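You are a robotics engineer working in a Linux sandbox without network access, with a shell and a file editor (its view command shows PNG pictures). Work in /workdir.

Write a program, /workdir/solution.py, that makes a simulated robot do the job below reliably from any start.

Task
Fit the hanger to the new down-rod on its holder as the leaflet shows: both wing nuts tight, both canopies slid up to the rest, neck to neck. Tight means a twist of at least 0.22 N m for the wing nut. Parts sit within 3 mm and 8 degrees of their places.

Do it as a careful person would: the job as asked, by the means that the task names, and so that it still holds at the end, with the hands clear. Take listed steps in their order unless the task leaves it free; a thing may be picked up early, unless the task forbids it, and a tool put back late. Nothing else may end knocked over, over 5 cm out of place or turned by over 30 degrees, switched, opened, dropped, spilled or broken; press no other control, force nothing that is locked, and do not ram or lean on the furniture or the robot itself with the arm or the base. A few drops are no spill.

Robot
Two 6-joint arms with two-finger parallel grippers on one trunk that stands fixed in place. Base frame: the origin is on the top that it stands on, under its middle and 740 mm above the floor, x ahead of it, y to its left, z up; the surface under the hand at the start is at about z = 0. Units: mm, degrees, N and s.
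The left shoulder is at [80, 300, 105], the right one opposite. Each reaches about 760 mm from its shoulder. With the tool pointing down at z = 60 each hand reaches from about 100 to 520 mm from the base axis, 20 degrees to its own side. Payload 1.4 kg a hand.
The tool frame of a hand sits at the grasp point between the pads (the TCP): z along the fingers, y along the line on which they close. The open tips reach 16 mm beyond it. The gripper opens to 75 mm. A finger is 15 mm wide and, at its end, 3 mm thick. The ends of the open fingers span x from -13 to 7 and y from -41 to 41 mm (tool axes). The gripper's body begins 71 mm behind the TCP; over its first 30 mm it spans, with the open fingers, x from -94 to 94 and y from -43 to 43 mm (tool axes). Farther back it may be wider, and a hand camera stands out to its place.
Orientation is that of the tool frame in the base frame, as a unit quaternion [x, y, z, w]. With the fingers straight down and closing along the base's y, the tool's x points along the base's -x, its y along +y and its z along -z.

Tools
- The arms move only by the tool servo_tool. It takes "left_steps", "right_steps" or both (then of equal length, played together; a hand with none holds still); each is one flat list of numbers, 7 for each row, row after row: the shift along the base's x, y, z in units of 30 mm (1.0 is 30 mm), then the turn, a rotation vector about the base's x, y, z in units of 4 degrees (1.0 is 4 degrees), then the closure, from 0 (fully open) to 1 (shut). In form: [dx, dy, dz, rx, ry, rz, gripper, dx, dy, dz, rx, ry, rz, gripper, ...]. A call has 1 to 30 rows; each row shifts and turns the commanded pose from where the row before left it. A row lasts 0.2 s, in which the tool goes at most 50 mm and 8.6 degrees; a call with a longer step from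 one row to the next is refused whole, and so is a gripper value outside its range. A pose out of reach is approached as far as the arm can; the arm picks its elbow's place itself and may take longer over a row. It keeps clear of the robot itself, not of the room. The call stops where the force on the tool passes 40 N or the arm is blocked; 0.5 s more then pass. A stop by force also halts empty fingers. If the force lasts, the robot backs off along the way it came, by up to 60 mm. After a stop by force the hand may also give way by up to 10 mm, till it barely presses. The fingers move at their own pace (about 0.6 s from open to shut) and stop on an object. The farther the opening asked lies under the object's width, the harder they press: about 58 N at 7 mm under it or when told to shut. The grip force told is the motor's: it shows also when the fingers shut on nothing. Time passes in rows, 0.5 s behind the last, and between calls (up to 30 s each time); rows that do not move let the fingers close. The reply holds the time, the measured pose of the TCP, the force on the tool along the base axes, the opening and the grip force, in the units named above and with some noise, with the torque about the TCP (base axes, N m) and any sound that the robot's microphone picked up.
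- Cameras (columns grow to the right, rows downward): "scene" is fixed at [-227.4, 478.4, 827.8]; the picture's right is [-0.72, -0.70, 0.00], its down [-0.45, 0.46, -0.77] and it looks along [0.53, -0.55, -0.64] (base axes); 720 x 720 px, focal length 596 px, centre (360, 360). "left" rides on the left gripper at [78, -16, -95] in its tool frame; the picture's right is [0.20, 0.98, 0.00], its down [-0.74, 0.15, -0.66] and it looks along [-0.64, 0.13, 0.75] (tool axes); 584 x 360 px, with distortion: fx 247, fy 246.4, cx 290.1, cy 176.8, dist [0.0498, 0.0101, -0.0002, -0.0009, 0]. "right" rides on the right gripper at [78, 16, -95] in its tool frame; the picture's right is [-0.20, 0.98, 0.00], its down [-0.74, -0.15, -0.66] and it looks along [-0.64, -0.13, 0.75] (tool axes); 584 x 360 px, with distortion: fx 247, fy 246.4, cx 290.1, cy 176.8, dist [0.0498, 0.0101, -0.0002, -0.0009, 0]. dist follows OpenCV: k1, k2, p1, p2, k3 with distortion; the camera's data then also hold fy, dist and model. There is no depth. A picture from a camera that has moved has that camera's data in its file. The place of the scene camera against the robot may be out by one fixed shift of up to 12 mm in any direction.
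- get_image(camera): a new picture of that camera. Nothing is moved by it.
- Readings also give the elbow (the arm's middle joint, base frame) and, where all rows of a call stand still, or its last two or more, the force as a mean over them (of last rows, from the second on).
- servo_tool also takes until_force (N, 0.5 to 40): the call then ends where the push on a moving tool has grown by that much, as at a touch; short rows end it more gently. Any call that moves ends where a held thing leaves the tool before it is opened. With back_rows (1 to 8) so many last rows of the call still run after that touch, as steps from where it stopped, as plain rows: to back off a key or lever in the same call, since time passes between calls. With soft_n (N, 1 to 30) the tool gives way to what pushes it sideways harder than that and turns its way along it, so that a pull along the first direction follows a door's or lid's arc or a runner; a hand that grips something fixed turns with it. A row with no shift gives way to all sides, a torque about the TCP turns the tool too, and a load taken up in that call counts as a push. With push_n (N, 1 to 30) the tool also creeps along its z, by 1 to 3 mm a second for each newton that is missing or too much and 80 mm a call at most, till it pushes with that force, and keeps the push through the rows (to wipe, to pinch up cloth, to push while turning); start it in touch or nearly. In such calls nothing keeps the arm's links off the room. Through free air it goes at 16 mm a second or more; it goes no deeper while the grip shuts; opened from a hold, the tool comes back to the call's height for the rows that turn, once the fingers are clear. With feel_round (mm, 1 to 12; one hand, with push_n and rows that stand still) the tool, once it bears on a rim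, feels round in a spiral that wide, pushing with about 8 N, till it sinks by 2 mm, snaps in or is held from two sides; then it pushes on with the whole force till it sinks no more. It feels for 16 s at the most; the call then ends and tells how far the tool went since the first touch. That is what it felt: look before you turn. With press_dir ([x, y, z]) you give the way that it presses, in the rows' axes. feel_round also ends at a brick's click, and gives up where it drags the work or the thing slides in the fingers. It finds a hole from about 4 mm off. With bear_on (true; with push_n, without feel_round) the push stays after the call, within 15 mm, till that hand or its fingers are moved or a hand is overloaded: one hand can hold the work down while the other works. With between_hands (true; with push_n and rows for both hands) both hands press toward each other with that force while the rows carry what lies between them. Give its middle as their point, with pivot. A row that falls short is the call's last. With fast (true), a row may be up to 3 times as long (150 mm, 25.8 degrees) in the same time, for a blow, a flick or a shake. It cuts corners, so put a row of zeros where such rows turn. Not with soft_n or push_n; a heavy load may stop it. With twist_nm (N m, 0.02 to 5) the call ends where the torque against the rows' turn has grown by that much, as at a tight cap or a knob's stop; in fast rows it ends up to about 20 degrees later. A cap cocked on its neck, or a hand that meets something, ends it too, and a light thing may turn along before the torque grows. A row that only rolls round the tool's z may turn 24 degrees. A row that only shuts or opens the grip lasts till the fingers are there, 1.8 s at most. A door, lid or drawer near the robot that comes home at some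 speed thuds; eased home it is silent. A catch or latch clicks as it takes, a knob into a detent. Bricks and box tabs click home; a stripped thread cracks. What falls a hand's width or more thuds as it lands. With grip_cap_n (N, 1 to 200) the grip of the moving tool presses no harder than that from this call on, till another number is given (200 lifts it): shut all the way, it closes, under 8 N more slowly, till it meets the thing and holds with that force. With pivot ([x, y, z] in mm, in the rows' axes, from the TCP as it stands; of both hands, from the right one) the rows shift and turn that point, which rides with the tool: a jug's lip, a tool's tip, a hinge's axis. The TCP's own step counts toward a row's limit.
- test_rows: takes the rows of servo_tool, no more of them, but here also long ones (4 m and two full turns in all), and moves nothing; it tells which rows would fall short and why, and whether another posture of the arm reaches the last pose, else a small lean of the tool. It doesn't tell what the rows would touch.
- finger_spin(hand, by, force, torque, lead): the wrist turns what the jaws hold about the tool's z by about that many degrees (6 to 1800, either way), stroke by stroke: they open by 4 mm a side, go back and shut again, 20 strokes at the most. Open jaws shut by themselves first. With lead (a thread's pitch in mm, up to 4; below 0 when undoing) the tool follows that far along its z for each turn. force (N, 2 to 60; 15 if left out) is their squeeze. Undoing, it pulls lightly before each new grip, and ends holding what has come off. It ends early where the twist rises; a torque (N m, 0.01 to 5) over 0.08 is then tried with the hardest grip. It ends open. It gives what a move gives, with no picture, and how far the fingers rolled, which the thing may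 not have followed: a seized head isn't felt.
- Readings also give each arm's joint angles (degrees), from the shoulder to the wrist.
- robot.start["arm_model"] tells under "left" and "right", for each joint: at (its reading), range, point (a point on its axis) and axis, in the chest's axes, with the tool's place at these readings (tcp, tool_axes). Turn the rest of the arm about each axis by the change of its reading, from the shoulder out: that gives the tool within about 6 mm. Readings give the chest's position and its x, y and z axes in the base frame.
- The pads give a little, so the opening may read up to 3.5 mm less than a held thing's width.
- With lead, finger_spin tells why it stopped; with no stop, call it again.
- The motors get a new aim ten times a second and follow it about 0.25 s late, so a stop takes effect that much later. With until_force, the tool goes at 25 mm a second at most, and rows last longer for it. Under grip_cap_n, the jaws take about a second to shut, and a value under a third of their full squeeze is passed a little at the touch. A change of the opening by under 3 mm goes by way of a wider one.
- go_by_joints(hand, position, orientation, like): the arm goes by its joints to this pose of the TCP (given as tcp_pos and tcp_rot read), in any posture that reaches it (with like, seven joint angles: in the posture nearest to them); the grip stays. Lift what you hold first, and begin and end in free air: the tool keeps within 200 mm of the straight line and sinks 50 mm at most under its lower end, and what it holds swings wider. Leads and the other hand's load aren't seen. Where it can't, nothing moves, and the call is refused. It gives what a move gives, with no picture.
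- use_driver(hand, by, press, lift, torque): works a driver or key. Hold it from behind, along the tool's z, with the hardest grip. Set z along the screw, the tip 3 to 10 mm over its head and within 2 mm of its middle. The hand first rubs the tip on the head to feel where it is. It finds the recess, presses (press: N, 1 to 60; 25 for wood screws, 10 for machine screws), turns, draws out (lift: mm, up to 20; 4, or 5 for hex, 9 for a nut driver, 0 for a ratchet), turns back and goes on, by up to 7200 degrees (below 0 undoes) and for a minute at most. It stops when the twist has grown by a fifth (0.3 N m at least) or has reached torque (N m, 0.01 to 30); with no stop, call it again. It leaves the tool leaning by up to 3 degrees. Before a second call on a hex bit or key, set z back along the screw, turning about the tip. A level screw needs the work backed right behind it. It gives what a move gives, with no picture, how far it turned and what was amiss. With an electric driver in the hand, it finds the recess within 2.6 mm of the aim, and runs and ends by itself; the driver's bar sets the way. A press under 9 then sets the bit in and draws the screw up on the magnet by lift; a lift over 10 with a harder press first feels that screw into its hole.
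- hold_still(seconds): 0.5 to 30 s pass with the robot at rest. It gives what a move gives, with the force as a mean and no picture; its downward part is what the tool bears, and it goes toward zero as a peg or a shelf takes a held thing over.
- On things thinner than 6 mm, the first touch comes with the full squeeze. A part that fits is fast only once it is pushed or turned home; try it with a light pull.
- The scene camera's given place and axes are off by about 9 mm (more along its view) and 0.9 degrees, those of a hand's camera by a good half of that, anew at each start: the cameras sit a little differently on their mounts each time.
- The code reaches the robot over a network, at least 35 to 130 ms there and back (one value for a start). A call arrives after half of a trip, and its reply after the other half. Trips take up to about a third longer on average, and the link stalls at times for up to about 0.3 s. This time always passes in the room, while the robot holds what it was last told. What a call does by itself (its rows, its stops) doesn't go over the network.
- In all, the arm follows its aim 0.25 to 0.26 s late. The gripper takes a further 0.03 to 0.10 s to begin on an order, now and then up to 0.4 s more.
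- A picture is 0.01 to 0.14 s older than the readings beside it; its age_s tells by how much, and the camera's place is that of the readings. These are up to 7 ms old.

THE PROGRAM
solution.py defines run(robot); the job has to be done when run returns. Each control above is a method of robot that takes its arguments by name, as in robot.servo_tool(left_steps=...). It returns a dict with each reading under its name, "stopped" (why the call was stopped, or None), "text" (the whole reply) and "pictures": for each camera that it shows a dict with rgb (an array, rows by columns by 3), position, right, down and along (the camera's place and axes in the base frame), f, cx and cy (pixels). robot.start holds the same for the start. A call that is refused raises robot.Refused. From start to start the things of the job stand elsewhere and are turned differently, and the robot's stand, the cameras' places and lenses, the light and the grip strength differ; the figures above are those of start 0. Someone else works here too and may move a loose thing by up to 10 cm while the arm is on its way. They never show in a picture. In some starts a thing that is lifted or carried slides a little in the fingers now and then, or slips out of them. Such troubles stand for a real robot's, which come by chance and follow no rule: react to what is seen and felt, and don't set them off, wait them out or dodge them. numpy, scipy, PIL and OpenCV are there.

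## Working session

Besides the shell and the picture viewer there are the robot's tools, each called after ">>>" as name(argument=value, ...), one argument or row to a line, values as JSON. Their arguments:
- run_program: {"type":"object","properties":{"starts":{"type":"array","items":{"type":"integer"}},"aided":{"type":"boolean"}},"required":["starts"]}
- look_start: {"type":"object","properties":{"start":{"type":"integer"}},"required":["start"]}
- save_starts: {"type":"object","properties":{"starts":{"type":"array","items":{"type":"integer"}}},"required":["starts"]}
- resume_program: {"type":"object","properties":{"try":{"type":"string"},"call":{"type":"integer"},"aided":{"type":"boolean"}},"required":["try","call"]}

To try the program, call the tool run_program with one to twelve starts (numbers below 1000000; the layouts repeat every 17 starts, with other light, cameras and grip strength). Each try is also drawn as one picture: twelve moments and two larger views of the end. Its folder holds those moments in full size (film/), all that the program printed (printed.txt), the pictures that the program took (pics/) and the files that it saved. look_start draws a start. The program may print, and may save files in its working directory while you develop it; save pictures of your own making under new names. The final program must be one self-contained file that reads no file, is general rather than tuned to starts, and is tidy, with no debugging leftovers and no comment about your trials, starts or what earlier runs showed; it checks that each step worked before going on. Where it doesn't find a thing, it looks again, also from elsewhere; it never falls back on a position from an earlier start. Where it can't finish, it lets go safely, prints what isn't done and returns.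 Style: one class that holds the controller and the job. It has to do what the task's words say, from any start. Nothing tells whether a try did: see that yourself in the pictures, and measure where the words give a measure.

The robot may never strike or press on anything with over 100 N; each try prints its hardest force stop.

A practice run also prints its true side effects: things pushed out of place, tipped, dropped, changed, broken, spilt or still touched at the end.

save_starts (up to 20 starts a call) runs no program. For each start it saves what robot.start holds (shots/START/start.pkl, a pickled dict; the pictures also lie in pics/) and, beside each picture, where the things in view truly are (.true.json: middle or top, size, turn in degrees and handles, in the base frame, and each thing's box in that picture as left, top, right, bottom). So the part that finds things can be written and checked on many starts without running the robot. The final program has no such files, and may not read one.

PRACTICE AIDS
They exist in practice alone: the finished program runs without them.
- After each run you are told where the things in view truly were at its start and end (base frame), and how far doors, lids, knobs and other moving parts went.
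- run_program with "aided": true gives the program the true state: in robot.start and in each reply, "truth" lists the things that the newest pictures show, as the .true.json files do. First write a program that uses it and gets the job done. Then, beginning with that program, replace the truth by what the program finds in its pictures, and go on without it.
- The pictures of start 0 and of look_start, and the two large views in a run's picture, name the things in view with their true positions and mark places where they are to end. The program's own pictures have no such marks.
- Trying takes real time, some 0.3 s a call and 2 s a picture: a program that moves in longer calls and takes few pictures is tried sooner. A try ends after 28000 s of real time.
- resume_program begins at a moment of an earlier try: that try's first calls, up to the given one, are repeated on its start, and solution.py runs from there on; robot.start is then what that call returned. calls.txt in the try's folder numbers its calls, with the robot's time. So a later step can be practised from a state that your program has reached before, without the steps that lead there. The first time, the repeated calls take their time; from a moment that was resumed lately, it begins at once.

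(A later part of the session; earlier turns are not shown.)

```bash
cd /workdir; sed -n 560,1060p src/e_job.py
```

```text
            if costs.min() < (best.cost if best else np.inf):
                best = Record(arm=arm, thing=thing, target=target, cost=costs.min(), hold=own.holds[hold], width=width,
                              opening=own.openings[hold], lead=own.leads[hold], goal=goals[goal], aside=np.zeros(3),
                              drift=np.zeros(3), twist=0.0, strokes=0, awkward=False)
        return best

    def best_plan(self, thing, grasps, targets, solids):
        """The best plan of the arms that have grasps; the later targets are second choices."""
        best = None
        for rank, target in enumerate(targets):
            for hand, own in grasps.items():
                if len(own.holds) and (best is None or best.cost > 1.5 * rank):
                    plan = self.plan(self.arms[hand], thing, own, target, solids[hand])
                    if plan and (best is None or plan.cost + 1.5 * rank < best.cost):
                        best, plan.cost = plan, plan.cost + 1.5 * rank
        return best

    def free_spots(self, thing):
        """Places on the mat with room around them, the roomiest and handiest first."""
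        spots = lattice(np.arange(-300, -40, 20), np.arange(-620, 380, 20), [20])
        solids = np.r_[self.obstacles(self.arms["left"], [thing], planning=True), WORKROOM]
        room = distances(solids, spots * [1, 1, 0.2]).min(0) - min(thing.kind.radius, 60)
        reach = np.min([np.abs(np.linalg.norm(spots - self.root(arm)[:3, 3], axis=1) - 370)
                        for arm in self.workers], 0)
        merit = np.minimum(room, 60) - reach / 5 - np.linalg.norm(spots - thing.frame[:3, 3], axis=1) / 20
        chosen = []
        for spot in spots[np.argsort(-merit)][:(room > 12).sum()]:
            if room[(spots == spot).all(1)][0] > 12 and all(np.linalg.norm(spot - other) > 70 for other in chosen):
                chosen.append(spot)
        return np.array(chosen) * [1, 1, 0]

    def staging_plan(self, thing, grasps, targets, solids, limit):
        """A plan to lay the thing down where it can be taken anew for the targets, at a cost under the limit."""
        kind, best = thing.kind, None
        rest = kind.rests[kind is CANOPY]
        for spot in self.free_spots(thing)[:8]:
            for yaw in range(0, 1 if kind.turns > 2 and kind is not CANOPY else 360, 30):
                frame = pose(spot, turn(Z, yaw)) @ rest
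                place = on_mat(kind, [frame], solids["left"])
                if not place.frames:
                    continue
                anew = {arm.name: self.holds_for(arm, thing, frame, solids[arm.name]) for arm in self.workers}
                second = self.best_plan(thing, anew, targets, solids)
                if second and second.cost < min(limit, best.cost if best else np.inf):
                    first = self.best_plan(thing, grasps, [place], solids)
                    if first and first.cost < max(limit, 9):
                        first.cost = 0.4 * first.cost + second.cost
                        best = cheapest([best, first])
            if best and best.cost < kind.fuss:
                break
        return best

    def righting_plan(self, rod, grasps, solids):
        """A plan to lift a rod that has rolled and to set it down with its holes as near upright as the hand can."""
        roll, yaw = roll_of(rod.frame), heading(rod.frame[:3, 0])
        here = [pose(rod.frame[:3, 3] * [1, 1, 0], turn(Z, yaw))]
        elsewhere = [pose(spot, turn(Z, yaw + more)) for spot in self.free_spots(rod)[:3] for more in range(0, 360, 30)]
        for part in np.sign(wrap(roll, 180)) * np.arange(min(abs(wrap(roll, 180)), 38), 7, -4):
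            rest = ROD.rests[0] @ pose(rotation=turn(X, roll - part))
            targets = [on_mat(ROD, [place @ rest for place in places], solids["left"], False)
                       for places in (here, elsewhere)]
            plan = self.best_plan(rod, grasps, targets, solids)
            if plan and plan.cost < 5:
                return plan
        return None

    def rescue_plan(self, thing, grasps, solids):
        """A plan to bring the thing to a roomy spot, turned towards lying flat as far as the hand can."""
        kind, axes, best = thing.kind, thing.frame[:3, :3], None
        righting, spots = righting_of(kind, thing.frame), self.free_spots(thing)[:3]
        for left in np.arange(0, np.linalg.norm(righting) + 2, 3) if len(spots) else ():
            if best and best.cost < min(np.min(own.costs, initial=np.inf) for own in grasps.values()) + left / 2:
                break
            leaning = turn(righting, 1 - left / max(np.linalg.norm(righting), 1)) @ axes
            rest = pose((0, 0, 1.5 - (kind.corners @ leaning[2]).min()), leaning)
            frames = [pose(spot, turn(Z, yaw)) @ rest for spot in spots for yaw in range(0, 360, 20)]
            plan = self.best_plan(thing, grasps, [on_mat(kind, frames, solids["left"], False)], solids)
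            if plan and (best is None or plan.cost + left / 2 < best.cost):
                best, plan.cost, plan.awkward = plan, plan.cost + left / 2, True
        return best

    def shove_plan(self, thing, solids, spare):
        """A plan to push the thing a short way over the mat, to where it lies flat and can be grasped."""
        kind, plans, downhill = thing.kind, [], thing.frame[:3, 2] * thing.frame[2, 2]
        for shift, heights, goal in shoves_of(kind, thing.frame):
            track = np.linspace(0, 1.15, 6)[:, None] * (goal - thing.frame)[:3, 3] * [1, 1, 0]
            if not slides_freely(apply(thing.frame, kind.surface), track, solids["left"]):
                continue
            cost = min(np.min(self.holds_for(arm, thing, goal, solids[arm.name]).costs, initial=np.inf)
                       for arm in self.workers) - 4 * unit(shift) @ downhill
            for opening in (*np.array([0.7, 0.4]) * min(kind.radius, 46), 4) if np.isfinite(cost) else ():
                tools = shoving_poses(kind, thing.frame, unit(shift), heights, opening, self.chance)
                stages = [(all_shifted(tools, share * shift), 4) for share in (0, 0.5, 1)]
                stages += [(all_shifted(tools, share * shift + 35 * Z), 15) for share in (0, 1)]
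                for arm in self.workers if len(tools) else ():
                    costs = self.pose_costs(arm, stages, opening, solids[arm.name], spare)
                    costs += 6 * (1 + tools[:, 2, 2]) - opening / 30
                    plans.append(Record(arm=arm, thing=thing, target=None, cost=cost + costs.min(), opening=opening,
                                        shift=shift, goal=goal, hold=inverse(thing.frame) @ tools[costs.argmin()]))
        return cheapest(plan for plan in plans if np.isfinite(plan.cost))

    def options(self, things):
        for thing in things:
            solids = {hand: self.obstacles(arm, [thing], planning=True) for hand, arm in self.arms.items()}
            grasps = {arm.name: self.holds_for(arm, thing, thing.frame, solids[arm.name]) for arm in self.workers}
            yield thing, grasps, solids

    def choose(self, things, targets, straight=True):
        """Which of the things to take and how: straight to a target if that is easy, else to a better place."""
        options = list(self.options(things))
        plans = [self.best_plan(thing, grasps, targets, solids) for thing, grasps, solids in options if straight]
        direct = cheapest(plans)
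        if direct and (direct.cost < direct.thing.kind.fuss or direct.thing.staged and not has_rolled(direct.thing)):
            return direct
        options.sort(key=lambda option: min(np.min(own.costs, initial=99) for own in option[1].values()))
        for thing, grasps, solids in options:
            if any(len(own.holds) for own in grasps.values()):
                staging = self.staging_plan(thing, grasps, targets, solids, direct.cost - 1 if direct else np.inf)
                staging = staging or has_rolled(thing) and self.righting_plan(thing, grasps, solids)
                if staging:
                    return staging
        return direct or next(filter(None, self.last_resorts(options)), None)

    def last_resorts(self, options):
        """Plans for things that no plain grasp reaches, from the surest on."""
        for spare in (4, -1):
            for thing, _, solids in options:
                grasps = {arm.name: self.awkward_holds_for(arm, thing, solids[arm.name], spare) for arm in self.workers}
                yield any(len(own.holds) for own in grasps.values()) and self.rescue_plan(thing, grasps, solids)
                yield self.shove_plan(thing, solids, spare)

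    def is_in_the_way(self, thing, kind):
        """Whether a loose part must be moved before one of this kind is fitted: for room, or to stay within reach."""
        place = thing.frame[None, :3, 3]
        if is_on_holder(thing):
            return thing.kind is not kind
        if thing.kind is CANOPY and (kind is ROD or kind is CANOPY and not self.fitted[-2]):
            return distances(ROD_ROOM, place).min() < 42
        rod = moved(ROD.solids, STEPS[4].targets[0].frames[0])
        return kind is ROD and thing.kind is not ROD and distances(rod, place).min() < 90 and not any(
            (self.holds_for(arm, thing, thing.frame, np.r_[self.obstacles(arm, [thing], True), rod]).costs < 6).any()
            for arm in self.workers)

    # ---- looking over the bench ----

    def find_stand(self):
        """Where the robot stands at the bench, roughly, from the scene camera; arms that hide the bench are parked."""
        best = 0
        for arm in (None, *self.arms.values()):
            with suppress(Trouble):
                if arm:
                    self.park(arm)
            picture = self.robot.get_image(camera="scene")["pictures"]["scene"]
            found = find_bench(Record(rgb=picture["rgb"], lens=lens_of(picture), camera=camera_of(picture),
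                                      hidden=None, fields={}))
            self.say("scene", found.share, inverse(found.frame)[:2, 3])  #dev
            if found.share > best:
                best, stand = found.share, inverse(found.frame)
                self.errors[:3] = *stand[:2, 3], heading(stand[:3, 0])
            if best > 0.35:
                break

    def sights(self, arm, view, cameras, spots):
        """How well cameras with this view's lens and fingers would see each spot, from 0 to 1."""
        local = (spots - cameras[:, None, :3, 3]) @ cameras[:, :3, :3]
        pixels, ranges = to_pixels(view.lens, local), np.linalg.norm(local, axis=2)
        seen = (local[..., 2] > 20) & in_frame(view.lens, pixels, 15)
        seen &= sample(cv2.dilate(view.hidden, np.ones((21, 21))), pixels, cv2.INTER_NEAREST) == 0
        solids = np.r_[BENCH_SOLIDS, moved(ROBOT_SOLIDS, self.stand())]
        some = seen.any(0)
        seen[:, some] &= ~screened(solids[solids[:, 2] > 19], cameras[:, :3, 3], spots[some])
        steep = (cameras[:, 2:3, 3] - spots[:, 2]) / ranges
        return seen * np.clip((420 - ranges) / 100, 0, 1) * np.clip((steep - 0.4) / 0.2, 0, 1)

    def best_lookout(self, arm, view, spots, needs, unlike=()):
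        """The tool pose that shows most of what is still needed of the spots, and how much that is."""
        batches = list(self.lookouts(arm, spots[needs > 0], 200, 310, unlike, steep=40))
        if not batches:
            return None, 0
        tools = np.concatenate(batches)[:250]
        gains = np.minimum(self.sights(arm, view, tools @ arm.mount, spots[needs > 0]), needs[needs > 0]).sum(1)
        merits = gains / (4 + self.effort(arm, joints_for(self.root(arm), tools)))
        for direction in unlike:
            merits *= np.clip(np.linalg.norm((tools @ arm.mount)[:, :3, 2] - direction, axis=1) / 0.6, 0.05, 1)
        return tools[merits.argmax()], gains[merits.argmax()]

    def look_from(self, arm, tool):
        """Go to a tool pose and look; the view also tells what is known to stand in it, apart from the wood."""
        self.travel(arm, tool)
        view = self.look(arm)
        links = [arm_solids(link_frames(self.root(own), self.posture(own))) for own in (arm, self.other(arm))]
        solids = np.concatenate([ROOM_SOLIDS, moved(ROBOT_SOLIDS, self.stand()), links[0][:2], links[1]])
        fitted = [placed(thing.kind.mesh, thing.frame) for thing in self.fitted if thing]
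        view.screens = joined(solid_mesh(solids), *fitted)
        view.screens.materials[:] = OTHER
        return view

    def try_look(self, arm, tool):
        """The view from a tool pose in a list, which is empty where the arm does not get there."""
        try:
            return [self.look_from(arm, tool)]
        except Trouble:
            self.say("no look", __import__("sys").exc_info()[1])  #dev
            self.setbacks += 1
            if self.setbacks > 30:
                raise
            return []

    def anchor(self, arm):
        """Learn the arm's errors from views of the wooden fixtures from several sides; none where they don't show."""
        edges = BENCH_MESH.edges[BENCH_MESH.edges[..., 2].min(1) > 1]
        lengths = np.linalg.norm(edges[:, 1] - edges[:, 0], axis=1)
        edges = edges[self.chance.choice(len(edges), 300, p=lengths / lengths.sum())]
        marks = edges[:, 0] + self.chance.uniform(size=(300, 1)) * (edges[:, 1] - edges[:, 0]) + Z
        self.set_jaws(arm, 0)
        view, views, tried = self.picture(arm), [], []
        for _ in range(10):
            tool, _ = self.best_lookout(arm, view, marks, np.ones(len(marks)), tried)
            for view in [] if tool is None else self.try_look(arm, tool):
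                tried.append(view.camera[:3, 2])
                if view.anchored and (view.plain.min(2) > 245).mean() < DAZZLED:
                    views.append(view)
            if len(views) == 3:
                return views
        return []

    def survey(self, spots, views=(), times=2.0):
        """Take pictures till each spot has been seen so many times, as far as the arms can."""
        views, needs = list(views), np.full(len(spots), times)
        for view in views:
            needs -= self.sights(view.arm, view, view.camera[None], spots)[0]
        reaches = np.array([np.linalg.norm(spots - self.root(arm)[:3, 3], axis=1) for arm in self.workers])
        for arm, reach in zip(self.workers, reaches):
            own = (reach < 700) & (reach == reaches.min(0))
            view = None
            while (own * needs).max() > 0.3 and len(views) < 40:
                if view is None:
                    self.park(self.other(arm))
                    self.set_jaws(arm, 0)
                    view = self.picture(arm)
                tool, gain = self.best_lookout(arm, view, spots, own * needs)
                if gain < min(7, len(spots) / 20):
                    break
                for view in self.try_look(arm, tool):
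                    views.append(view)
                    needs -= self.sights(arm, view, view.camera[None], spots)[0]
        return views

    def views_of(self, point, near=140, far=260, slant=0, unlike=()):
        """One picture of a point after another, each from a new side, by the nearer arm as long as it can."""
        sides = list(unlike)
        for arm in sorted(self.workers, key=lambda arm: np.linalg.norm(self.root(arm)[:3, 3] - point)):
            self.park(self.other(arm))
            for _ in range(4):
                tools = next(self.lookouts(arm, point, near, far, sides, slant=slant), None)
                if tools is None:
                    break
                arm.closure = 1.0
                sides.append(unit(point - (tools[0] @ arm.mount)[:3, 3]))
                yield from self.try_look(arm, tools[0])

    def close_views(self, point, slant=0, unlike=()):
        return list(islice(self.views_of(point, slant=slant, unlike=unlike), 2))

    def examine_rod(self, frame, around):
        """Fit the rod in close views of its ends; where its holes hardly show from above, also from its sides."""
        views, found, ends = [], None, np.array([-X, X]) @ frame[:3, :3].T
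        for slant, unlike in ((0, ()), (40, unit(ends - 1.2 * Z))):
            for end in ends:
                views += self.close_views(frame[:3, 3] + ROD_HOLE * end, slant, unlike)
            found = views and find_holes(views, frame, around)
            self.say("holes", slant, found and (found.holes, found.share, wrap(roll_of(found.frame), 180)))  #dev
            if found and (found.holes > 1.2 or found.share < 0.3):
                break
        return found

    def lacking(self, kind):
        return sum(step.kind is kind for step in STEPS) - sum(thing.kind is kind for thing in self.things)

    def add_part(self, stock, kind, found, views):
        """Enter a part that was found, unless a known one lies there or it has been sought there in vain before."""
        place = found.frame[:3, 3]
        taken = any(distances(moved(thing.kind.solids, thing.frame), place[None]).min() < 3 * (thing.kind is kind) - 1
                    or thing.kind is kind and np.linalg.norm(thing.frame[:3, 3] - place) < 8 for thing in self.things)
        if taken or sum(missed is kind and np.linalg.norm(at - place) < 8 for missed, at in self.misses) > 1:
            return
        if kind is BOLT:
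            found.frame = find_flats(views_on(views, kind, found.frame, self.scenery()), found.frame, self.scenery(), 1)
        spread = spread_of(2, 2, 2, 4, 4, 4) if found.leaning else spread_of(2, 2, 0.6, 0.6, 0.6, 4)
        spread[3:] *= min(1, 30 / kind.radius)
        if kind is ROD:
            spread = widened(spread, seen_from(found.frame, spread_of(0, 0, 0, 4, 0, 0)))
        self.things.append(thing_of(kind, found.frame, spread))
        cross_out(stock, self.things[-1])
        self.say("found", kind.name, found.frame[:3, 3], found.share, found.leaning)  #dev

    def take_stock(self, views, spots):
        """Add the lacking parts that the views show among the spots; doubtful ones are looked at more closely."""
        stock = colour_map(views, spots)
        for thing in self.things:
            cross_out(stock, thing)
        for kind in filter(self.lacking, KINDS):
            doubtful = []
            for view in views:
                view.fields.clear()
            for proposal in islice(proposals(stock, kind), self.lacking(kind) + 4):
                found = identify(views, kind, proposal, self.scenery())
                if found and found.share > 0.56 and not found.leaning and kind is not ROD:
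                    self.add_part(stock, kind, found, views)
                elif found and found.share > 0.25:
                    doubtful.append((found.share * proposal.score, proposal, found))
                if self.lacking(kind) <= sum(found.share > 0.5 for *_, found in doubtful):
                    break
            for _, proposal, found in sorted(doubtful, key=lambda entry: -entry[0]):
                place = found.frame[:3, 3]
                if self.lacking(kind) and all(np.linalg.norm(place - thing.frame[:3, 3]) > 10 for thing in self.things):
                    self.say("doubtful", kind.name, place, found.share, proposal.score, found.leaning)  #dev
                    if kind is ROD:
                        close, found = views, self.examine_rod(found.frame, self.scenery())
                    else:
                        close = self.close_views(place)
                        found = identify(close, kind, proposal, self.scenery())
                        if found and found.share < 0.68 * kind.contrast:
                            other = any_way_up(close, kind, place, self.scenery())
                            self.say("any way up", found.share, other.share, found.support, other.support)  #dev
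                            found = other if other.share > max(found.share + 0.1, 0.55) else found
                    if found and found.share > 0.4:
                        self.add_part(stock, kind, found, close)

    def find_parts(self, views=()):
        """Search till all parts are known: first around where one was lost, last also where one was missed."""
        solids = np.r_[BENCH_SOLIDS[BENCH_SOLIDS[:, 2] > 25], moved(ROBOT_SOLIDS, self.stand()), UNDER_SHELF]
        spots = SPOTS[distances(solids, SPOTS).min(0) > 8]
        apart = 0 * spots[:, 0] if self.last_seen is None else np.linalg.norm((spots - self.last_seen)[:, :2], axis=1)
        for radius in (2000, 2000) if self.last_seen is None else (125, 260, 2000):
            self.searching = any(map(self.lacking, KINDS))
            if self.searching:
                seen, views = self.survey(spots[apart < radius], views), ()
                self.take_stock(seen, spots[apart < radius])
        if self.misses and any(map(self.lacking, KINDS)):
            self.misses = []
            self.take_stock(seen, spots)
        self.searching, self.last_seen = False, None

    def lose(self, thing):
        """Forget where a part is."""
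        self.watch(None)
        self.things = [other for other in self.things if other is not thing]
        self.fitted = [None if other is thing else other for other in self.fitted]
        self.last_seen, self.searching = thing.frame[:3, 3], True

    # ---- seeing parts closely ----

    def watch(self, thing):
        """Carry this thing's pose along with the arms' errors from now on."""
        self.watched = thing
        self.doubt[WATCHED, :] = self.doubt[:, WATCHED] = 0
        if thing:
            self.doubt[WATCHED, WATCHED] = thing.spread @ thing.spread.T

    def refine(self, arm, thing, view, leeways=(0.0, 2.5), least=0.33):
        """Improve a resting thing's pose from the arm's newest view; False where it is not seen there."""
        if thing is not self.watched:
            self.watch(thing)
        slopes = -self.camera_slopes(arm, thing.frame[:3, 3])
        slopes[:, WATCHED] = np.eye(6)
        around, before, best = self.scenery([thing]), thing.frame, None
        for leeway in leeways:
            doubt = self.doubt.copy()
            doubt[WATCHED, WATCHED] += spread_of(leeway, leeway, 0.3 * leeway, leeway, leeway, 3 * leeway) ** 2
            spread = root_of(slopes @ doubt @ slopes.T + VIEW_NOISE ** 2)
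            found = locate([view], thing.kind, thing.frame, spread, around)
            self.last = found  #dev
            if found.support > 6 and found.share > (best[0].share + 0.15 if best else least * thing.kind.contrast):
                best = found, slopes, spread, doubt
            if found.share > 0.62 * thing.kind.contrast:
                break
        if best:
            self.absorb(*best)
            thing.frame = unspun(thing.kind, thing.frame, before)
            view.camera = self.tool(arm) @ arm.mount
        return best is not None

    def look_at(self, arm, thing):
        """Look at a part that the hand is closing in on; it is missing where it should show and does not."""
        view = self.look(arm)
        if not self.refine(arm, thing, view):
            line = outline(view, thing.kind.mesh, thing.frame, self.scenery([thing]), spacing=2)
            if line and len(line.points) > 15:
                self.misses.append((thing.kind, thing.frame[:3, 3]))
                raise Missing(thing)
        return view

    def refine_grip(self, arm, view):
        """Measure how the load lies in the fingers, which it may have slid between; False where it is not seen."""
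        load, kind = arm.load, arm.load.thing.kind
        fingers = finger_mesh(arm.width)
        around = joined(fingers, box(-900, 900, -900, 900, 300, 301, OTHER))
        close = Record(rgb=view.rgb, lens=view.lens, camera=arm.mount, hidden=None, fields={})
        band = np.zeros(view.rgb.shape[:2], np.uint8)
        band[int(project(close, [[-5, -40, -60], [-5, 40, -60]])[:, 1].min()) - 12:] = 1
        for pixel in outline(close, fingers, np.eye(4), placed(kind.mesh, load.grip), spacing=1).pixels:
            cv2.circle(band, tuple(pixel.round().astype(int).tolist()), 1, 1, -1)
        close.hidden = band
        found = locate([close], kind, load.taken, about_pinch(load.taken, load.doubt), around)
        moved_on = not np.array_equal(load.doubt, GRIP_DOUBT)
        self.fits = [found]  #dev
        for scale in (1, 2.5):
            if found.share < 0.85 * load.share / scale ** 0.5:
                doubt = widened(load.doubt, scale * SLIDE, WOBBLE * (kind is CANOPY))
                slid = locate([close], kind, load.taken, about_pinch(load.taken, doubt), around)
                self.fits.append(slid)  #dev
                if (slid.support > 1.1 * found.support + 4 and slid.share > max(found.share + 0.1, 0.6 * load.share)
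                        and is_pinched(kind, slid.frame, load.width)):
                    found, moved_on = slid, True
        if found.share < 0.25 * kind.contrast:
            return False
        load.grip, load.spread = unspun(kind, found.frame, load.grip), found.spread
        if moved_on and found.share > 0.6 * load.share:
            load.taken, load.doubt = load.grip, GRIP_DOUBT
        if kind is ROD and not is_pierced(self.tool(arm) @ load.grip):
            close.hidden = view.hidden
            rolled, _ = rolled_to_holes([close], load.grip)
            if rolled is not load.grip:
                self.say("ROLLED", difference(inverse(load.grip) @ rolled, np.eye(4)))  #dev
                load.taken = load.grip = rolled
        load.share = max(found.share, 0.9 * load.share)
        self.carry_along(arm, self.tool(arm))
        return True

    @staticmethod
    def may_hold(arm, width):
        """Whether the opening allows for a thing of this width; the pads give, so a thin one does not show."""
        return width < 4 or max(width - 7, 0.8) < arm.width < width + 3

    def check_load(self, arm):
        """Look at the load and measure how it lies in the fingers."""
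        view = self.look(arm)
        if not (self.may_hold(arm, arm.load.width) and self.refine_grip(arm, view)):
            raise Trouble(f"the {arm.load.thing.kind.name} has slipped")
        return view

    def measure_carriers(self, arm, view, way):
        """Find how the bolts stand in their pockets or, for what goes along it, how the rod lies."""
        for thing, play in [(self.rod, ROD_PLAY)] if way is Y else [(bolt, BOLT_PLAY) for bolt in self.bolts if bolt]:
            thing.spread = widened(thing.spread * 0.5, play)
            self.watch(thing)
            self.refine(arm, thing, view, leeways=(0.0,), least=0.4)
        self.watch(None)

    def check_bolts(self, arm):
        """Look from higher up whether the bolts, which nothing holds yet, still stand in their pockets."""
        tool = self.tool(arm)
        self.hover(arm, shifted(tool, 20 * Z))
        view = self.check_load(arm)
        for bolt in filter(None, self.bolts):
            found = locate([view], BOLT, bolt.frame, widened(BOLT_PLAY, 2 * VIEW_NOISE), self.scenery([bolt]))
            if found.total > 15 and found.share < 0.25:
                raise Missing(bolt)
        self.hover(arm, tool)

    def washer_is_on(self, goal):
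        """A washer hardly shows on the strap from above, so look for its rim from the side."""
        for view in islice(self.views_of(goal[:3, 3], 130, 200, slant=52), 3):
            contrast = rim_contrast(view, goal[:3, 3], WASHER.radius)
            self.say("washer rim", contrast, angle_between(goal[:3, 3] - view.camera[:3, 3], -Z))  #dev
            if contrast > 0.07:
                return True
        return False

    # ---- picking up and putting down ----

    def grasp(self, plan):
        """Close in on the plan's part by sight and take hold of it; False where it does not lie as planned."""
        arm, thing, kind, opening = plan.arm, plan.thing, plan.thing.kind, plan.opening
        self.park(self.other(arm))
        arm.closure = 1 - opening / OPEN
        self.travel(arm, backed(thing.frame @ plan.hold, 40, plan.lead))
        for distance in (min(kind.radius / 3 + 7, 18), 0):
            view = self.look_at(arm, thing)
            if kind is BOLT:
                thing.frame = find_flats([view], thing.frame, self.scenery([thing]))
            tool = thing.frame @ plan.hold
            if not self.can_reach(arm, tool, opening, thing, 3 + thing.replans):
                thing.replans += 1
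                return False
            if distance:
                self.hover(arm, backed(tool, distance, plan.lead))
        self.glide(arm, backed(tool, 3, plan.lead))
        self.glide(arm, shifted(tool, -1.3 * Z * (kind is STRAP or kind is WASHER)), speed=2.5, still=1)
        self.shut(arm, min(kind.force, 20) if plan.awkward else kind.force)
        if not self.may_hold(arm, plan.width if not plan.awkward else 0) or arm.width > opening - 2:
            raise Missing(thing)
        grip = inverse(self.tool(arm)) @ thing.frame
        grip[1, 3] = inverse(plan.hold)[1, 3]
        self.watch(None)
        wobble = 2 if plan.awkward else kind is CANOPY
        arm.load = Record(thing=thing, grip=grip, taken=grip, spread=GRIP_DOUBT, share=0.9 * kind.contrast,
                          doubt=np.hypot(GRIP_DOUBT, wobble * WOBBLE), width=arm.width)
        arm.trimming = 0.35
        return True
```

```bash
cd /workdir; sed -n 1060,1617p src/e_job.py | cut -c1-125 | head -c 29500
```

```text
        return True

    def lift_clear(self, arm, least):
        """Raise the load by this much, and above the bolts' ends if it is around or beside them."""
        corners = apply(self.tool(arm) @ arm.load.grip, arm.load.thing.kind.corners)
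        near = np.linalg.norm(corners[:, None, :2] - [[0, 0], [0, -PITCH]], axis=2).min() < 15
        self.back_off(arm, max(least, near * (BOLT_TOP + 15 - corners[:, 2].min())) * Z, speed=6)

    def pick_up(self, plan):
        """Grasp the plan's part and lift it clear; False where a new plan is needed."""
        arm = plan.arm
        self.say("PLAN", plan.thing.kind.name, arm.name, plan.cost, plan.target.entry, plan.awkward, plan.width, plan.lead, p
        if not self.grasp(plan):
            return False
        if plan.awkward:
            tool = self.tool(arm)
            way = self.way_free(arm, plan.thing, plan.thing.frame @ plan.hold, plan.lead, self.obstacles(arm))
            self.hover(arm, backed(tool, 40, plan.lead) if way is None else shifted(tool, way), speed=4)
            self.refine_grip(arm, self.look(arm))
        else:
            self.lift_clear(arm, 25)
            self.check_load(arm)
        return True

    def let_go(self, arm, frame, spread, opening):
        """Open the fingers on a load that rests at this frame, draw back and look whether it does."""
        thing = arm.load.thing
        self.set_jaws(arm, opening)
        thing.frame, thing.spread, arm.load = frame, spread, None
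        self.back_off(arm, -40 * self.tool(arm)[:3, 2])
        view = self.look(arm)
        if not self.refine(arm, thing, view):
            raise Missing(thing)
        return view

    def put_down(self, plan):
        """Set the load on the mat; one that is let go at a slant may fall either way and is sought anew."""
        arm, thing, goal = plan.arm, plan.thing, plan.goal
        self.travel(arm, shifted(goal, 18 * Z) @ (plan.hold if plan.awkward else inverse(arm.load.grip)))
        self.refine_grip(arm, self.look(arm))
        tool = shifted(goal, -0.7 * Z) @ inverse(arm.load.grip)
        if plan.awkward:
            tool = goal @ plan.hold
            goal = tool @ arm.load.grip
        balls = gripper_balls(arm.name, plan.width + thing.kind.slack)
        tool = shifted(tool, Z * max(0, -1 - (apply(tool, balls[:, :3])[:, 2] - balls[:, 3]).min()))
        self.glide(arm, tool, speed=3, still=2)
        thing.staged, opening = False, arm.width + thing.kind.slack
        if thing.kind is ROD:
            self.set_jaws(arm, arm.width + 5.5, still=4)
        self.let_go(arm, nearest_rest(thing.kind, goal), spread_of(2, 2, 0.3, 2, 2, 5), opening)
        if thing.kind is ROD:
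            self.measure_roll(thing)
        elif plan.awkward and np.linalg.norm(righting_of(thing.kind, goal)) > 25:
            self.lose(thing)

    def measure_roll(self, rod):
        """The rod may roll when it is let go, so see where its holes have got to."""
        self.watch(None)
        found = self.examine_rod(rod.frame, self.scenery([rod]))
        if not found or found.share < 0.4:
            raise Missing(rod)
        self.say("roll", difference(found.frame, rod.frame), found.share, angle_between(found.frame[:3, 2], Z))  #dev
        rod.frame, rod.spread = found.frame, seen_from(found.frame, spread_of(1.5, 1.5, 1.5, 3, 0.5, 0.8))

    def lay_aside(self, arm):
        """Put the load down wherever there is room for it, lying flat if the hand can."""
        thing, rests = arm.load.thing, arm.load.thing.kind.rests
        self.lift_clear(arm, 5)
        grasp = Record(holds=inverse(arm.load.grip)[None], widths=np.array([arm.width]), openings=np.zeros(1),
                       leads=Z[None], costs=np.zeros(1))
        solids, spots = self.obstacles(arm), self.free_spots(thing)

        def resting(rests, count, lift):
            frames = [pose(spot + lift * Z, turn(Z, yaw)) @ rest
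                      for rest in rests for spot in spots[:count] for yaw in range(0, 360, 30)]
            return self.plan(arm, thing, grasp, on_mat(thing.kind, frames, solids), solids)

        def plans():
            yield from (resting([rests[thing.kind is CANOPY]], 4, lift) for lift in (0, 3, 7))
            yield self.rescue_plan(thing, {arm.name: grasp}, dict.fromkeys(HANDS, solids))
            yield from (resting(rests, 8, lift) for lift in (0, 7, 15, 30))

        plan = next(filter(None, plans()), None)
        if plan is None:
            raise Trouble(f"there is no room to put the {thing.kind.name} down")
        self.say("PLAN aside", thing.kind.name, plan.cost, plan.awkward, plan.goal[:3, 3], plan.goal[:3, 2])  #dev
        self.put_down(plan)

    def shove(self, plan):
        arm, thing = plan.arm, plan.thing
        self.say("PLAN shove", thing.kind.name, arm.name, plan.cost, plan.shift, plan.opening)  #dev
        self.park(self.other(arm))
        arm.closure = 1 - plan.opening / OPEN
        self.travel(arm, shifted(thing.frame @ plan.hold, 35 * Z))
        height, eased = (thing.frame @ plan.hold)[2, 3], plan.shift - 6 * unit(plan.shift)
        for above in (12, 0):
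            self.look_at(arm, thing)
            tool = thing.frame @ plan.hold
            tool[2, 3] = height
            self.hover(arm, shifted(tool, above * Z), speed=4)
        for shift in (plan.shift, eased, eased + 40 * Z):
            self.glide(arm, shifted(tool, shift), speed=3 + shift[2] / 8, still=1)
        thing.frame = plan.goal
        self.lose(thing)

    def move(self, plan):
        """Carry out a plan that only takes a part to a better place."""
        if plan.target is None:
            self.shove(plan)
        elif self.pick_up(plan):
            if plan.awkward and np.linalg.norm(turn_of(plan.arm.load.grip @ plan.hold)) > 12:
                self.lay_aside(plan.arm)
            else:
                self.put_down(plan)
                plan.thing.staged = not plan.awkward

    def free_hand(self, arm):
        """Bring the hand into free air and empty it."""
        if arm.load:
            self.set_jaws(arm, 0)
            view = self.look(arm)
            thin = arm.load.width < 4
            if self.refine_grip(arm, view) and (thin or arm.width > 0.8) or not thin and arm.width > 1.5:
                arm.load.width = arm.width
                return self.lay_aside(arm)
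            self.lose(arm.load.thing)
            arm.load = None
        if clearance(self.root(arm), self.posture(arm), self.balls(arm), self.obstacles(arm))[0] < 12:
            if arm.width > 1:
                self.set_jaws(arm, max(arm.width + 4 * (arm.closure == 1), OPEN * (1 - arm.closure)))
            self.back_off(arm, -30 * self.tool(arm)[:3, 2], speed=6)

    # ---- fitting parts ----

    def lined_up(self, goal, target, depth):
        """The goal, moved sideways to where the bolts or the rod are at that depth past their ends."""
        if target.way is Y:
            along = self.rod.frame[:3, 0] * np.sign(self.rod.frame[1, 0])
            post = self.rod.frame[:3, 3] + (max(depth, 0) - 150.2) * along
            return shifted(turned(goal, turn_onto(Y, along), target.marks[0]), (post - target.marks[0]) * [1, 0, 1])
        if not target.bolts:
            return goal
        posts = np.array([apply(self.bolts[k].frame, (21 - max(depth, 0)) * Z) for k in target.bolts])
        offsets = (posts - target.marks) * [1, 1, 0]
        yaw = np.degrees((offsets[-1, 0] - offsets[0, 0]) / PITCH)
        return shifted(turned(goal, turn(Z, yaw)), offsets.mean(0))

    def tool_for(self, plan, depth):
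        """The tool pose to aim at so as to hold the load at this depth on its place."""
        place, target = self.lined_up(plan.goal, plan.target, depth), plan.target
        shift = (depth - target.entry) * target.way + plan.aside + plan.drift
        return shifted(place, shift) @ inverse(plan.arm.load.grip)

    def shortfalls(self, plan, depth):
        """The shifts that would take the part's bores home, on the line that they should have at this depth."""
        marks = apply(inverse(plan.goal), plan.target.marks)
        return apply(self.lined_up(plan.goal, plan.target, depth), marks) - apply(plan.thing.frame, marks)

    def progress(self, plan, depth):
        """How far the part's bores have at least gone onto their places, and how far they are off them sideways."""
        way, shifts = plan.target.way, self.shortfalls(plan, depth)
        return plan.target.entry - (shifts @ way).max(), np.linalg.norm(np.cross(shifts, way), axis=1).max()

    def is_seated(self, plan):
        depth, off = self.progress(plan, plan.target.entry)
        self.say("seated?", plan.target.entry - depth, off, angle_between(plan.thing.frame[:3, 2], plan.goal[:3, 2]))  #dev
        lean = angle_between(plan.thing.frame[:3, 2], plan.goal[:3, 2])
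        return depth > plan.target.entry - 2.6 and off < 3.2 and lean < 8

    def can_seat(self, plan):
        """Whether the hand can bring the load home as it now lies in the fingers, well clear of the leaflet."""
        arm, tool = plan.arm, self.tool_for(plan, plan.target.entry)
        balls = gripper_balls(arm.name, arm.width)
        return (gaps_to(ROOM_SOLIDS, carried(tool[None], balls), balls[:, 3])[0] > 0
                and self.can_reach(arm, tool, arm.width + 3, plan.thing, 6))

    def peck(self, plan, attempt, view):
        """Aim the next try a little differently."""
        way, (along, across, twist) = plan.target.way, PECKS[attempt % len(PECKS)]
        sight = unit(np.cross(way, np.cross(plan.target.marks.mean(0) - view.camera[:3, 3], way)))
        plan.aside = along * sight + across * np.cross(way, sight)
        if plan.thing.kind is BOLT:
            before = plan.goal
            plan.goal = turned(before, turn(Z, twist - plan.twist))
            if self.can_seat(plan):
                plan.twist = twist
            else:
                plan.goal = before

    def engage(self, plan, pushes, enough, centred, first=0):
        """Start the load onto its place by light tries, till a picture shows it deep enough and centred.

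        Where a try strayed from its aim, the next one allows for that. Enough is the depth asked of the first try
        and of the later ones.
        """
        arm, thing, target = plan.arm, plan.thing, plan.target
        self.travel(arm, self.tool_for(plan, -target.approach))
        for attempt in range(first, first + len(PECKS)):
            view = self.check_load(arm)
            self.measure_carriers(arm, view, target.way)
            if not self.can_seat(plan):
                raise Trouble(f"the {thing.kind.name} lies badly in the fingers")
            self.peck(plan, attempt, view)
            self.hover(arm, self.tool_for(plan, -4.5))
            self.check_load(arm)
            misses = []
            for push in pushes:
                self.glide(arm, self.tool_for(plan, push), speed=2.0, still=2)
                misses.append((self.shortfalls(plan, push).mean(0) + plan.aside) * (target.way == 0))
                depth, off = self.progress(plan, push)
                self.say("push", push, "depth", depth, "off", off, misses[-1])  #dev
                if depth < push - 1.9 and push < pushes[-1]:
                    break
            else:
                self.check_load(arm)
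                depth, off = self.progress(plan, push)
                self.say("try", attempt, "depth", depth, "off", off)  #dev
                if depth > np.interp(attempt, (0, 3), enough) and off < centred:
                    return attempt
            plan.drift = (plan.drift + 0.8 * (misses[0] - misses[0].clip(-0.8, 0.8))).clip(-4, 4)
            self.hover(arm, shifted(self.tool(arm), -(13 + max(depth, 0)) * target.way), speed=4)
            if attempt % 5 == 4 and not self.fitted[2] and any(self.bolts):
                self.check_bolts(arm)
        raise Trouble(f"the {thing.kind.name} does not go onto its place")

    def slide_home(self, plan, depth):
        """Carry the load on from this depth in stages, easing back and trying anew where it sticks; then let go."""
        arm, thing, target, way, jams = plan.arm, plan.thing, plan.target, plan.target.way, 0
        end = target.entry + (1.7 if way is Y else 1)
        while depth < end:
            depth = min(depth + (8 if way is Y else 5), end)
            self.glide(arm, self.tool_for(plan, depth), speed=2.5, still=1)
            reached, off = self.progress(plan, depth)
            self.say("down", depth, reached, off)  #dev
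            if reached < min(depth, target.entry) - 2.8 or off > 3.5 + 2 * (way is Y):
                if reached > target.entry - 5 and way is not Y:
                    break
                jams += 1
                if jams > len(PECKS):
                    raise Trouble(f"the {thing.kind.name} jams")
                depth, plan.aside = min(reached, depth) - 2.5, np.zeros(3)
                self.glide(arm, self.tool_for(plan, depth), still=3)
                self.peck(plan, jams - 1, self.check_load(arm))
                plan.aside *= 0.7
                if way is not Y and not self.can_seat(plan):
                    raise Trouble(f"the {thing.kind.name} has turned in the fingers")
        self.refine_grip(arm, self.look(arm))
        self.say("home", target.entry, *self.progress(plan, depth))  #dev
        home = self.lined_up(plan.goal, target, target.entry)
        if way is Y:
            return self.hang_canopy(arm, shifted(home, -Z))
        return self.let_go(arm, home, spread_of(0.6, 0.6, 0.4, 1, 1, 1.5), arm.width + thing.kind.slack)

    def hang_canopy(self, arm, frame):
        """Stop pressing, so that nothing springs back, and let go of a canopy that is on the rod at this frame."""
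        self.glide(arm, self.tool(arm), still=2)
        arm.load.thing.hanging = True
        return self.let_go(arm, frame, spread_of(1, 1.5, 0.6, 4, 1, 2), arm.width + CANOPY.slack)

    def push_canopy(self, thing, target):
        """Take a canopy that hangs on the rod anew and slide it home; for the last bit it is left as it hangs."""
        left = way_left(thing, target)
        start, plans = shifted(target.frames[0], -left * Y), []
        for arm in self.workers:
            solids = self.obstacles(arm, [thing], planning=True)
            way = target_of(target.frames, way=Y, approach=left / 2, care=0, any_way_round=False)
            plans.append(self.plan(arm, thing, self.holds_for(arm, thing, start, solids), way, solids))
        plan = cheapest(plans)
        if plan is None:
            raise Trouble("the canopy cannot be reached on the rod")
        plan.target, thing.frame = target, unspun(CANOPY, thing.frame, start)
        self.say("PLAN push", plan.arm.name, plan.cost, plan.width, left)  #dev
        if not self.grasp(plan):
            return
        arm, home = plan.arm, shifted(thing.frame, way_left(thing, target) * Y)
        thing.pushes += 1
        if left > 10:
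            self.slide_home(plan, target.entry - left)
        else:
            self.glide(arm, shifted(self.tool(arm), (left + 1 + min(thing.pushes, 3)) * Y), speed=2, still=2)
            self.hang_canopy(arm, home)

    # ---- the wing nuts ----

    def stroke(self, arm, axis, start, angle, **options):
        """Turn the hand clockwise about the upright axis, from the tool pose start, following the thread."""
        angles = np.linspace(0, angle, int(abs(angle) / 7.8) + 2)[1:]
        tools = [shifted(turned(start, turn(Z, -part), axis), -LEAD * part / 360 * Z) for part in angles]
        return self.follow(arm, joints_for(self.root(arm), np.array(tools)), **options)

    def start_nut(self, plan):
        """Set the nut on its bolt's end and give it a first turn under a light push; undo that if it sits askew."""
        arm, nut, sweep, attempt = plan.arm, plan.thing, plan.target.sweep, -1
        for _ in range(7):
            attempt = self.engage(plan, (3,), (0.6, 0.3), 3.0, attempt + 1)
            plan.axis = apply(self.bolts[plan.target.bolts[0]].frame, 21 * Z)
            self.stroke(arm, plan.axis, self.tool_for(plan, 3), sweep, still=2, twist_nm=0.3)
            self.check_load(arm)
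            offset, yaw = apply(nut.frame, -8.7 * Z) - plan.axis, heading(nut.frame[:3, 0])
            self.say("started", offset)  #dev
            if offset[2] < -1.3 and np.linalg.norm(offset[:2]) < 5:
                plan.last_yaw, plan.frictions = heading(plan.goal[:3, 0]) - sweep, [0.1]
                arm.load, nut.plan, plan.hold = None, plan, shifted(plan.hold, 0.7 * Z)
                nut.frame = pose((*plan.axis[:2], min(nut.frame[2, 3], BOLT_TOP + 7.5)), turn(Z, yaw))
                return
            self.stroke(arm, plan.axis, self.tool(arm), -wrap(heading(plan.goal[:3, 0]) - yaw) - 2)
            with suppress(Trouble):
                self.stroke(arm, plan.axis, self.tool(arm), -10)
            self.hover(arm, shifted(self.tool(arm), 15 * Z), speed=4)
        raise Trouble("the wing nut does not take its thread")

    def nut_grip(self, plan, angle):
        """The tool pose at the nut's present height, that far before the end of the hand's stroke."""
        return pose((*plan.axis[:2], plan.thing.frame[2, 3]), turn(Z, plan.last_yaw + angle)) @ plan.hold

    def stroke_left(self, plan):
        """How many degrees the hand may still turn the nut before it must take a new grip."""
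        return wrap(heading((self.tool(plan.arm) @ inverse(plan.hold))[:3, 0]) - plan.last_yaw - 60) + 60

    def bear_down(self, plan):
        """Use up the stroke in small steps, or stop once two in a row find the nut tight; the twist of the last two."""
        arm, lead, twists = plan.arm, 3.5, [0.0, 0.0]
        while self.stroke_left(plan) > 4 and min(twists[-2:]) < TIGHT and len(twists) < 45:
            before = self.stroke_left(plan)
            self.stroke(arm, plan.axis, self.nut_grip(plan, before), min(lead, before + 4), still=2)
            twists.append(self.reply[arm.name + "_torque"][2] - np.median(plan.frictions))
            gained = before - self.stroke_left(plan)
            self.say("twist", self.stroke_left(plan), twists[-1], arm.width, lead)  #dev
            lead = np.clip(lead + np.clip(0.5 * (3.5 - gained), -2, 1.2) * (twists[-1] < TIGHT), 2, 12)
        return min(twists[-2:])

    def regrip(self, plan, least):
        """Open, swing back clear of the strap and take the nut anew; how far it can then be turned."""
        arm, nut = plan.arm, plan.thing

        def room():
            return least + (heading(nut.frame[:3, 0]) - plan.last_yaw - least) % 90

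        self.set_jaws(arm, 50)
        now, lift = self.stroke_left(plan), np.clip(NUT_HEIGHT + 4 - nut.frame[2, 3], 0, 4)
        if self.stroke(arm, plan.axis, shifted(self.nut_grip(plan, now), lift * Z), now - room() - 2, still=2):
            self.trim(arm)
        nut.spread = spread_of(0.4, 0.4, 0.4, 1, 1, 8)
        self.watch(nut)
        seen = self.refine(arm, nut, self.look(arm), leeways=(0.0, 1.0), least=0.4)
        angle = room()
        self.say("nut", plan.strokes, seen, nut.frame[:3, 3], angle)  #dev
        if lift > 1 or abs(angle - self.stroke_left(plan)) > 4:
            self.glide(arm, self.nut_grip(plan, angle), still=1)
        self.say("offgrip", difference(self.tool(arm), self.nut_grip(plan, self.stroke_left(plan))))  #dev
        if np.linalg.norm((self.tool(arm) - self.nut_grip(plan, self.stroke_left(plan)))[:3, 3]) > 5:
            raise Trouble("the hand is held off the wing nut")
        self.shut(arm, NUT.force)
        if arm.width < 10:
            raise Trouble("the wing nut was missed") if seen else Missing(nut)
        return angle

    def tighten(self, plan, snug=False):
        """Turn the nut by quarter turns, held in turn by its hub and its wings' ends, till the twist is reached."""
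        arm, nut = plan.arm, plan.thing
        while plan.strokes < MOST_STROKES:
            plan.strokes += 1
            angle, height = self.regrip(plan, min(plan.target.sweep - 90, 45)), nut.frame[2, 3]
            push = (height > NUT_HEIGHT + 6.5) * min(0.8 + plan.strokes / 5, 3)
            start = shifted(self.nut_grip(plan, angle), -push * Z)
            if not snug and self.stroke(arm, plan.axis, start, angle, twist_nm=0.22):
                plan.frictions.append(self.reply[arm.name + "_torque"][2])
            twist = self.bear_down(plan)
            angle -= self.stroke_left(plan)
            nut.frame = shifted(turned(nut.frame, turn(Z, -angle)), -LEAD * angle / 360 * Z)
            snug = twist > 0.13
            if twist > TIGHT:
                self.set_jaws(arm, 50)
                self.watch(None)
                self.hover(arm, shifted(self.tool(arm), 35 * Z), speed=8)
                if height > NUT_HEIGHT + 2.5:
                    raise Trouble("the wing nut binds on its thread")
                return
        raise Trouble("the wing nut does not come tight")

    def retighten(self, nut):
        plan, arm = nut.plan, nut.plan.arm
        self.park(self.other(arm))
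        arm.closure = 1 - 50 / OPEN
        self.travel(arm, shifted(self.nut_grip(plan, 60), 35 * Z))
        self.look(arm)
        self.glide(arm, shifted(self.nut_grip(plan, 60), 4 * Z))
        self.tighten(plan, snug=nut.frame[2, 3] < NUT_HEIGHT + 1)

    # ---- the job ----

    def fit_part(self, plan, number):
        """Bring the held part to its place; the part, where it is then seen to be home."""
        arm, thing, kind = plan.arm, plan.thing, plan.thing.kind
        if kind is NUT:
            self.start_nut(plan)
            self.tighten(plan)
            return thing
        try:
            self.engage(plan, (2.5, 5.5), (2.7, 2.7) if kind is BOLT else (3.3, 3.0), 3.2)
            view = self.slide_home(plan, 5.5)
        except Trouble:
            if arm.load and kind is CANOPY:
                self.glide(arm, self.tool_for(plan, -plan.target.approach), speed=4)
            raise
        if kind is CANOPY or not self.is_seated(plan):
            return None
        self.fitted[number] = thing
        self.measure_carriers(arm, view, -Z)
        if kind is WASHER and not self.washer_is_on(plan.goal):
            raise Missing(thing)
        return thing

    def advance(self, number):
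        """Do the next thing that this step of the leaflet needs; the part, once it is fitted."""
        kind, targets = STEPS[number].kind, STEPS[number].targets
        loose = [thing for thing in self.things if not self.is_fitted(thing)]
        own = [thing for thing in loose if thing.kind is kind]
        for thing in own:
            if thing.plan:
                self.retighten(thing)
                return thing
            if thing.hanging:
                return thing if is_home(thing, targets[0]) else self.push_canopy(thing, targets[0])
        in_the_way = next((thing for thing in loose if self.is_in_the_way(thing, kind)), None)
        if in_the_way:
            later = next(step.targets for step in STEPS if step.kind is in_the_way.kind)
            plan = self.choose([in_the_way], later, straight=False)
        else:
            plan = self.choose(list(filter(is_on_holder, own)) or own, targets)
        if plan is None:
            raise Trouble(f"no way was found to take the {(in_the_way.kind if in_the_way else kind).name}")
        if plan.target is None or not plan.target.entry:
            return self.move(plan)
        return self.fit_part(plan, number) if self.pick_up(plan) else None

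    def look_over_holder(self, number):
        """After a part was lost at the holder: see whether it fell into place, and whether the bolts still stand."""
        step = STEPS[number]
        goal = step.targets[0].frames[0]
        if step.kind is WASHER:
            if self.lacking(WASHER) and self.washer_is_on(goal):
                self.things.append(thing_of(WASHER, goal, BOLT_PLAY))
                self.fitted[number] = self.things[-1]
            return
        views = self.close_views(goal[:3, 3])
        for bolt in filter(None, self.bolts) if not self.fitted[2] else ():
            found = locate(views, BOLT, bolt.frame, widened(BOLT_PLAY, 2 * VIEW_NOISE), self.scenery([bolt]), 1)
            if found.total > 15 and found.share < 0.25:
                self.lose(bolt)
        if self.lacking(step.kind) and views and all(self.fitted[:number]):
            frames, spread = [goal], spread_of(0.8, 0.8, 0.6, 0.5, 0.5, 1)
            if step.kind is BOLT:
                frames = [find_flats(views, goal, self.scenery(), 1)]
            if step.kind is CANOPY:
                frames = [shifted(goal, -left * Y - Z) for left in np.arange(0, goal[1, 3] - ROD_END + 20, 16)]
                spread = spread_of(1, 6, 1, 4, 1, 3)
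            found = max((locate(views, step.kind, frame, spread, self.scenery(), 1) for frame in frames),
                        key=lambda found: found.share)
            self.say("landed?", found.share, found.total, found.frame[:3, 3])  #dev
            if found.share > 0.5 * step.kind.contrast ** 0.5 and step.kind is not NUT:
                self.things.append(thing_of(step.kind, found.frame, widened(found.spread, 3 * VIEW_NOISE)))
                self.things[-1].hanging = step.kind is CANOPY
                self.fitted[number] = None if step.kind is CANOPY else self.things[-1]

    def inspect(self):
        """Look at both canopies from a distance; one that is not home counts as still to do."""
        unseen = [-2, -1]
        for view in islice(self.views_of(np.array([0, REST_END - 52, ROD_HEIGHT]), 230, 300), 3):
            for number in unseen[:]:
                canopy = self.fitted[number]
                canopy.spread = widened(canopy.spread, spread_of(0, 1.5, 0, 0, 0, 0))
                if self.refine(view.arm, canopy, view):
                    unseen.remove(number)
                    self.fitted[number] = canopy if is_home(canopy, STEPS[number].targets[0], 3) else None
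            if not unseen:
                return
        raise Missing(self.fitted[unseen[-1]])

    def work(self):
        """Take the leaflet's steps in their order, setting right whatever goes wrong on the way."""
        tries = np.zeros(len(STEPS), int)
        while not all(self.fitted):
            number = [thing is None for thing in self.fitted].index(True)
            tries[number] += 1
            if tries[number] > MOST_TRIES:
                raise Trouble(f"{STEPS[number].name} could not be fitted")
            try:
                self.checkpoint(STEPS[number].name)  #dev
                for arm in self.arms.values():
                    if arm.load or self.upset:
                        self.free_hand(arm)
                self.upset = False
                if self.last_seen is not None and distances(OVER_WORK, self.last_seen[None])[0, 0] < 0:
                    self.look_over_holder(number)
                    if self.fitted[number] or not all(self.fitted[:number]):
                        self.find_parts()
                        continue
                self.find_parts()
                thing = self.advance(number)
                if thing and thing.kind is NUT and number == 10:
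                    self.retighten(self.fitted[9])
                self.fitted[number] = thing
                if all(self.fitted):
                    self.inspect()
            except SETBACKS as trouble:
                self.say("TROUBLE", type(trouble).__name__, trouble)  #dev
                if not isinstance(trouble, Trouble): self.say(__import__("traceback").format_exc())  #dev
                self.troubles += 1  #dev
                if self.troubles > self.patience: raise  #dev
                print(f"Setback with {STEPS[number].name}: {trouble}.")
                self.upset = True
                if isinstance(trouble, Missing):
                    self.lose(trouble.thing)

    def get_ready(self):
        """Learn where the robot, its cameras and the parts are; an arm whose camera is of no use stays parked."""
        self.calibrate()
        self.find_stand()
        views = []
        for arm in self.workers[::-1]:
            self.park(self.other(arm))
            views += self.anchor(arm)
        if not views:
            raise Trouble("the holder is not seen")
        self.workers = [arm for arm in self.workers if any(view.arm is arm for view in views)]
        self.find_parts(views)

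    def finish(self):
        """Empty the hands, take them clear of the work and tell what is left undone."""
        for arm in self.arms.values():
            with suppress(*SETBACKS):
                self.free_hand(arm)
            with suppress(*SETBACKS):
                if arm.load:
                    self.set_jaws(arm, arm.width + 10)
                    arm.load = None
                    self.free_hand(arm)
            with suppress(*SETBACKS):
                if not all(self.fitted):
                    self.park(arm)
        undone = [step.name for step, thing in zip(STEPS, self.fitted) if thing is None]
        print("Not fitted: " + ", ".join(undone) if undone else "The hanger and both canopies are fitted.")

    def do_job(self):
        try:
            self.get_ready()
            self.work()
        except SETBACKS as trouble:
            if not isinstance(trouble, Trouble): self.say(__import__("traceback").format_exc())  #dev
            print("Stopped:", trouble)
        finally:
            self.finish()


def run(robot):
    HangerFitter(robot).do_job()
```

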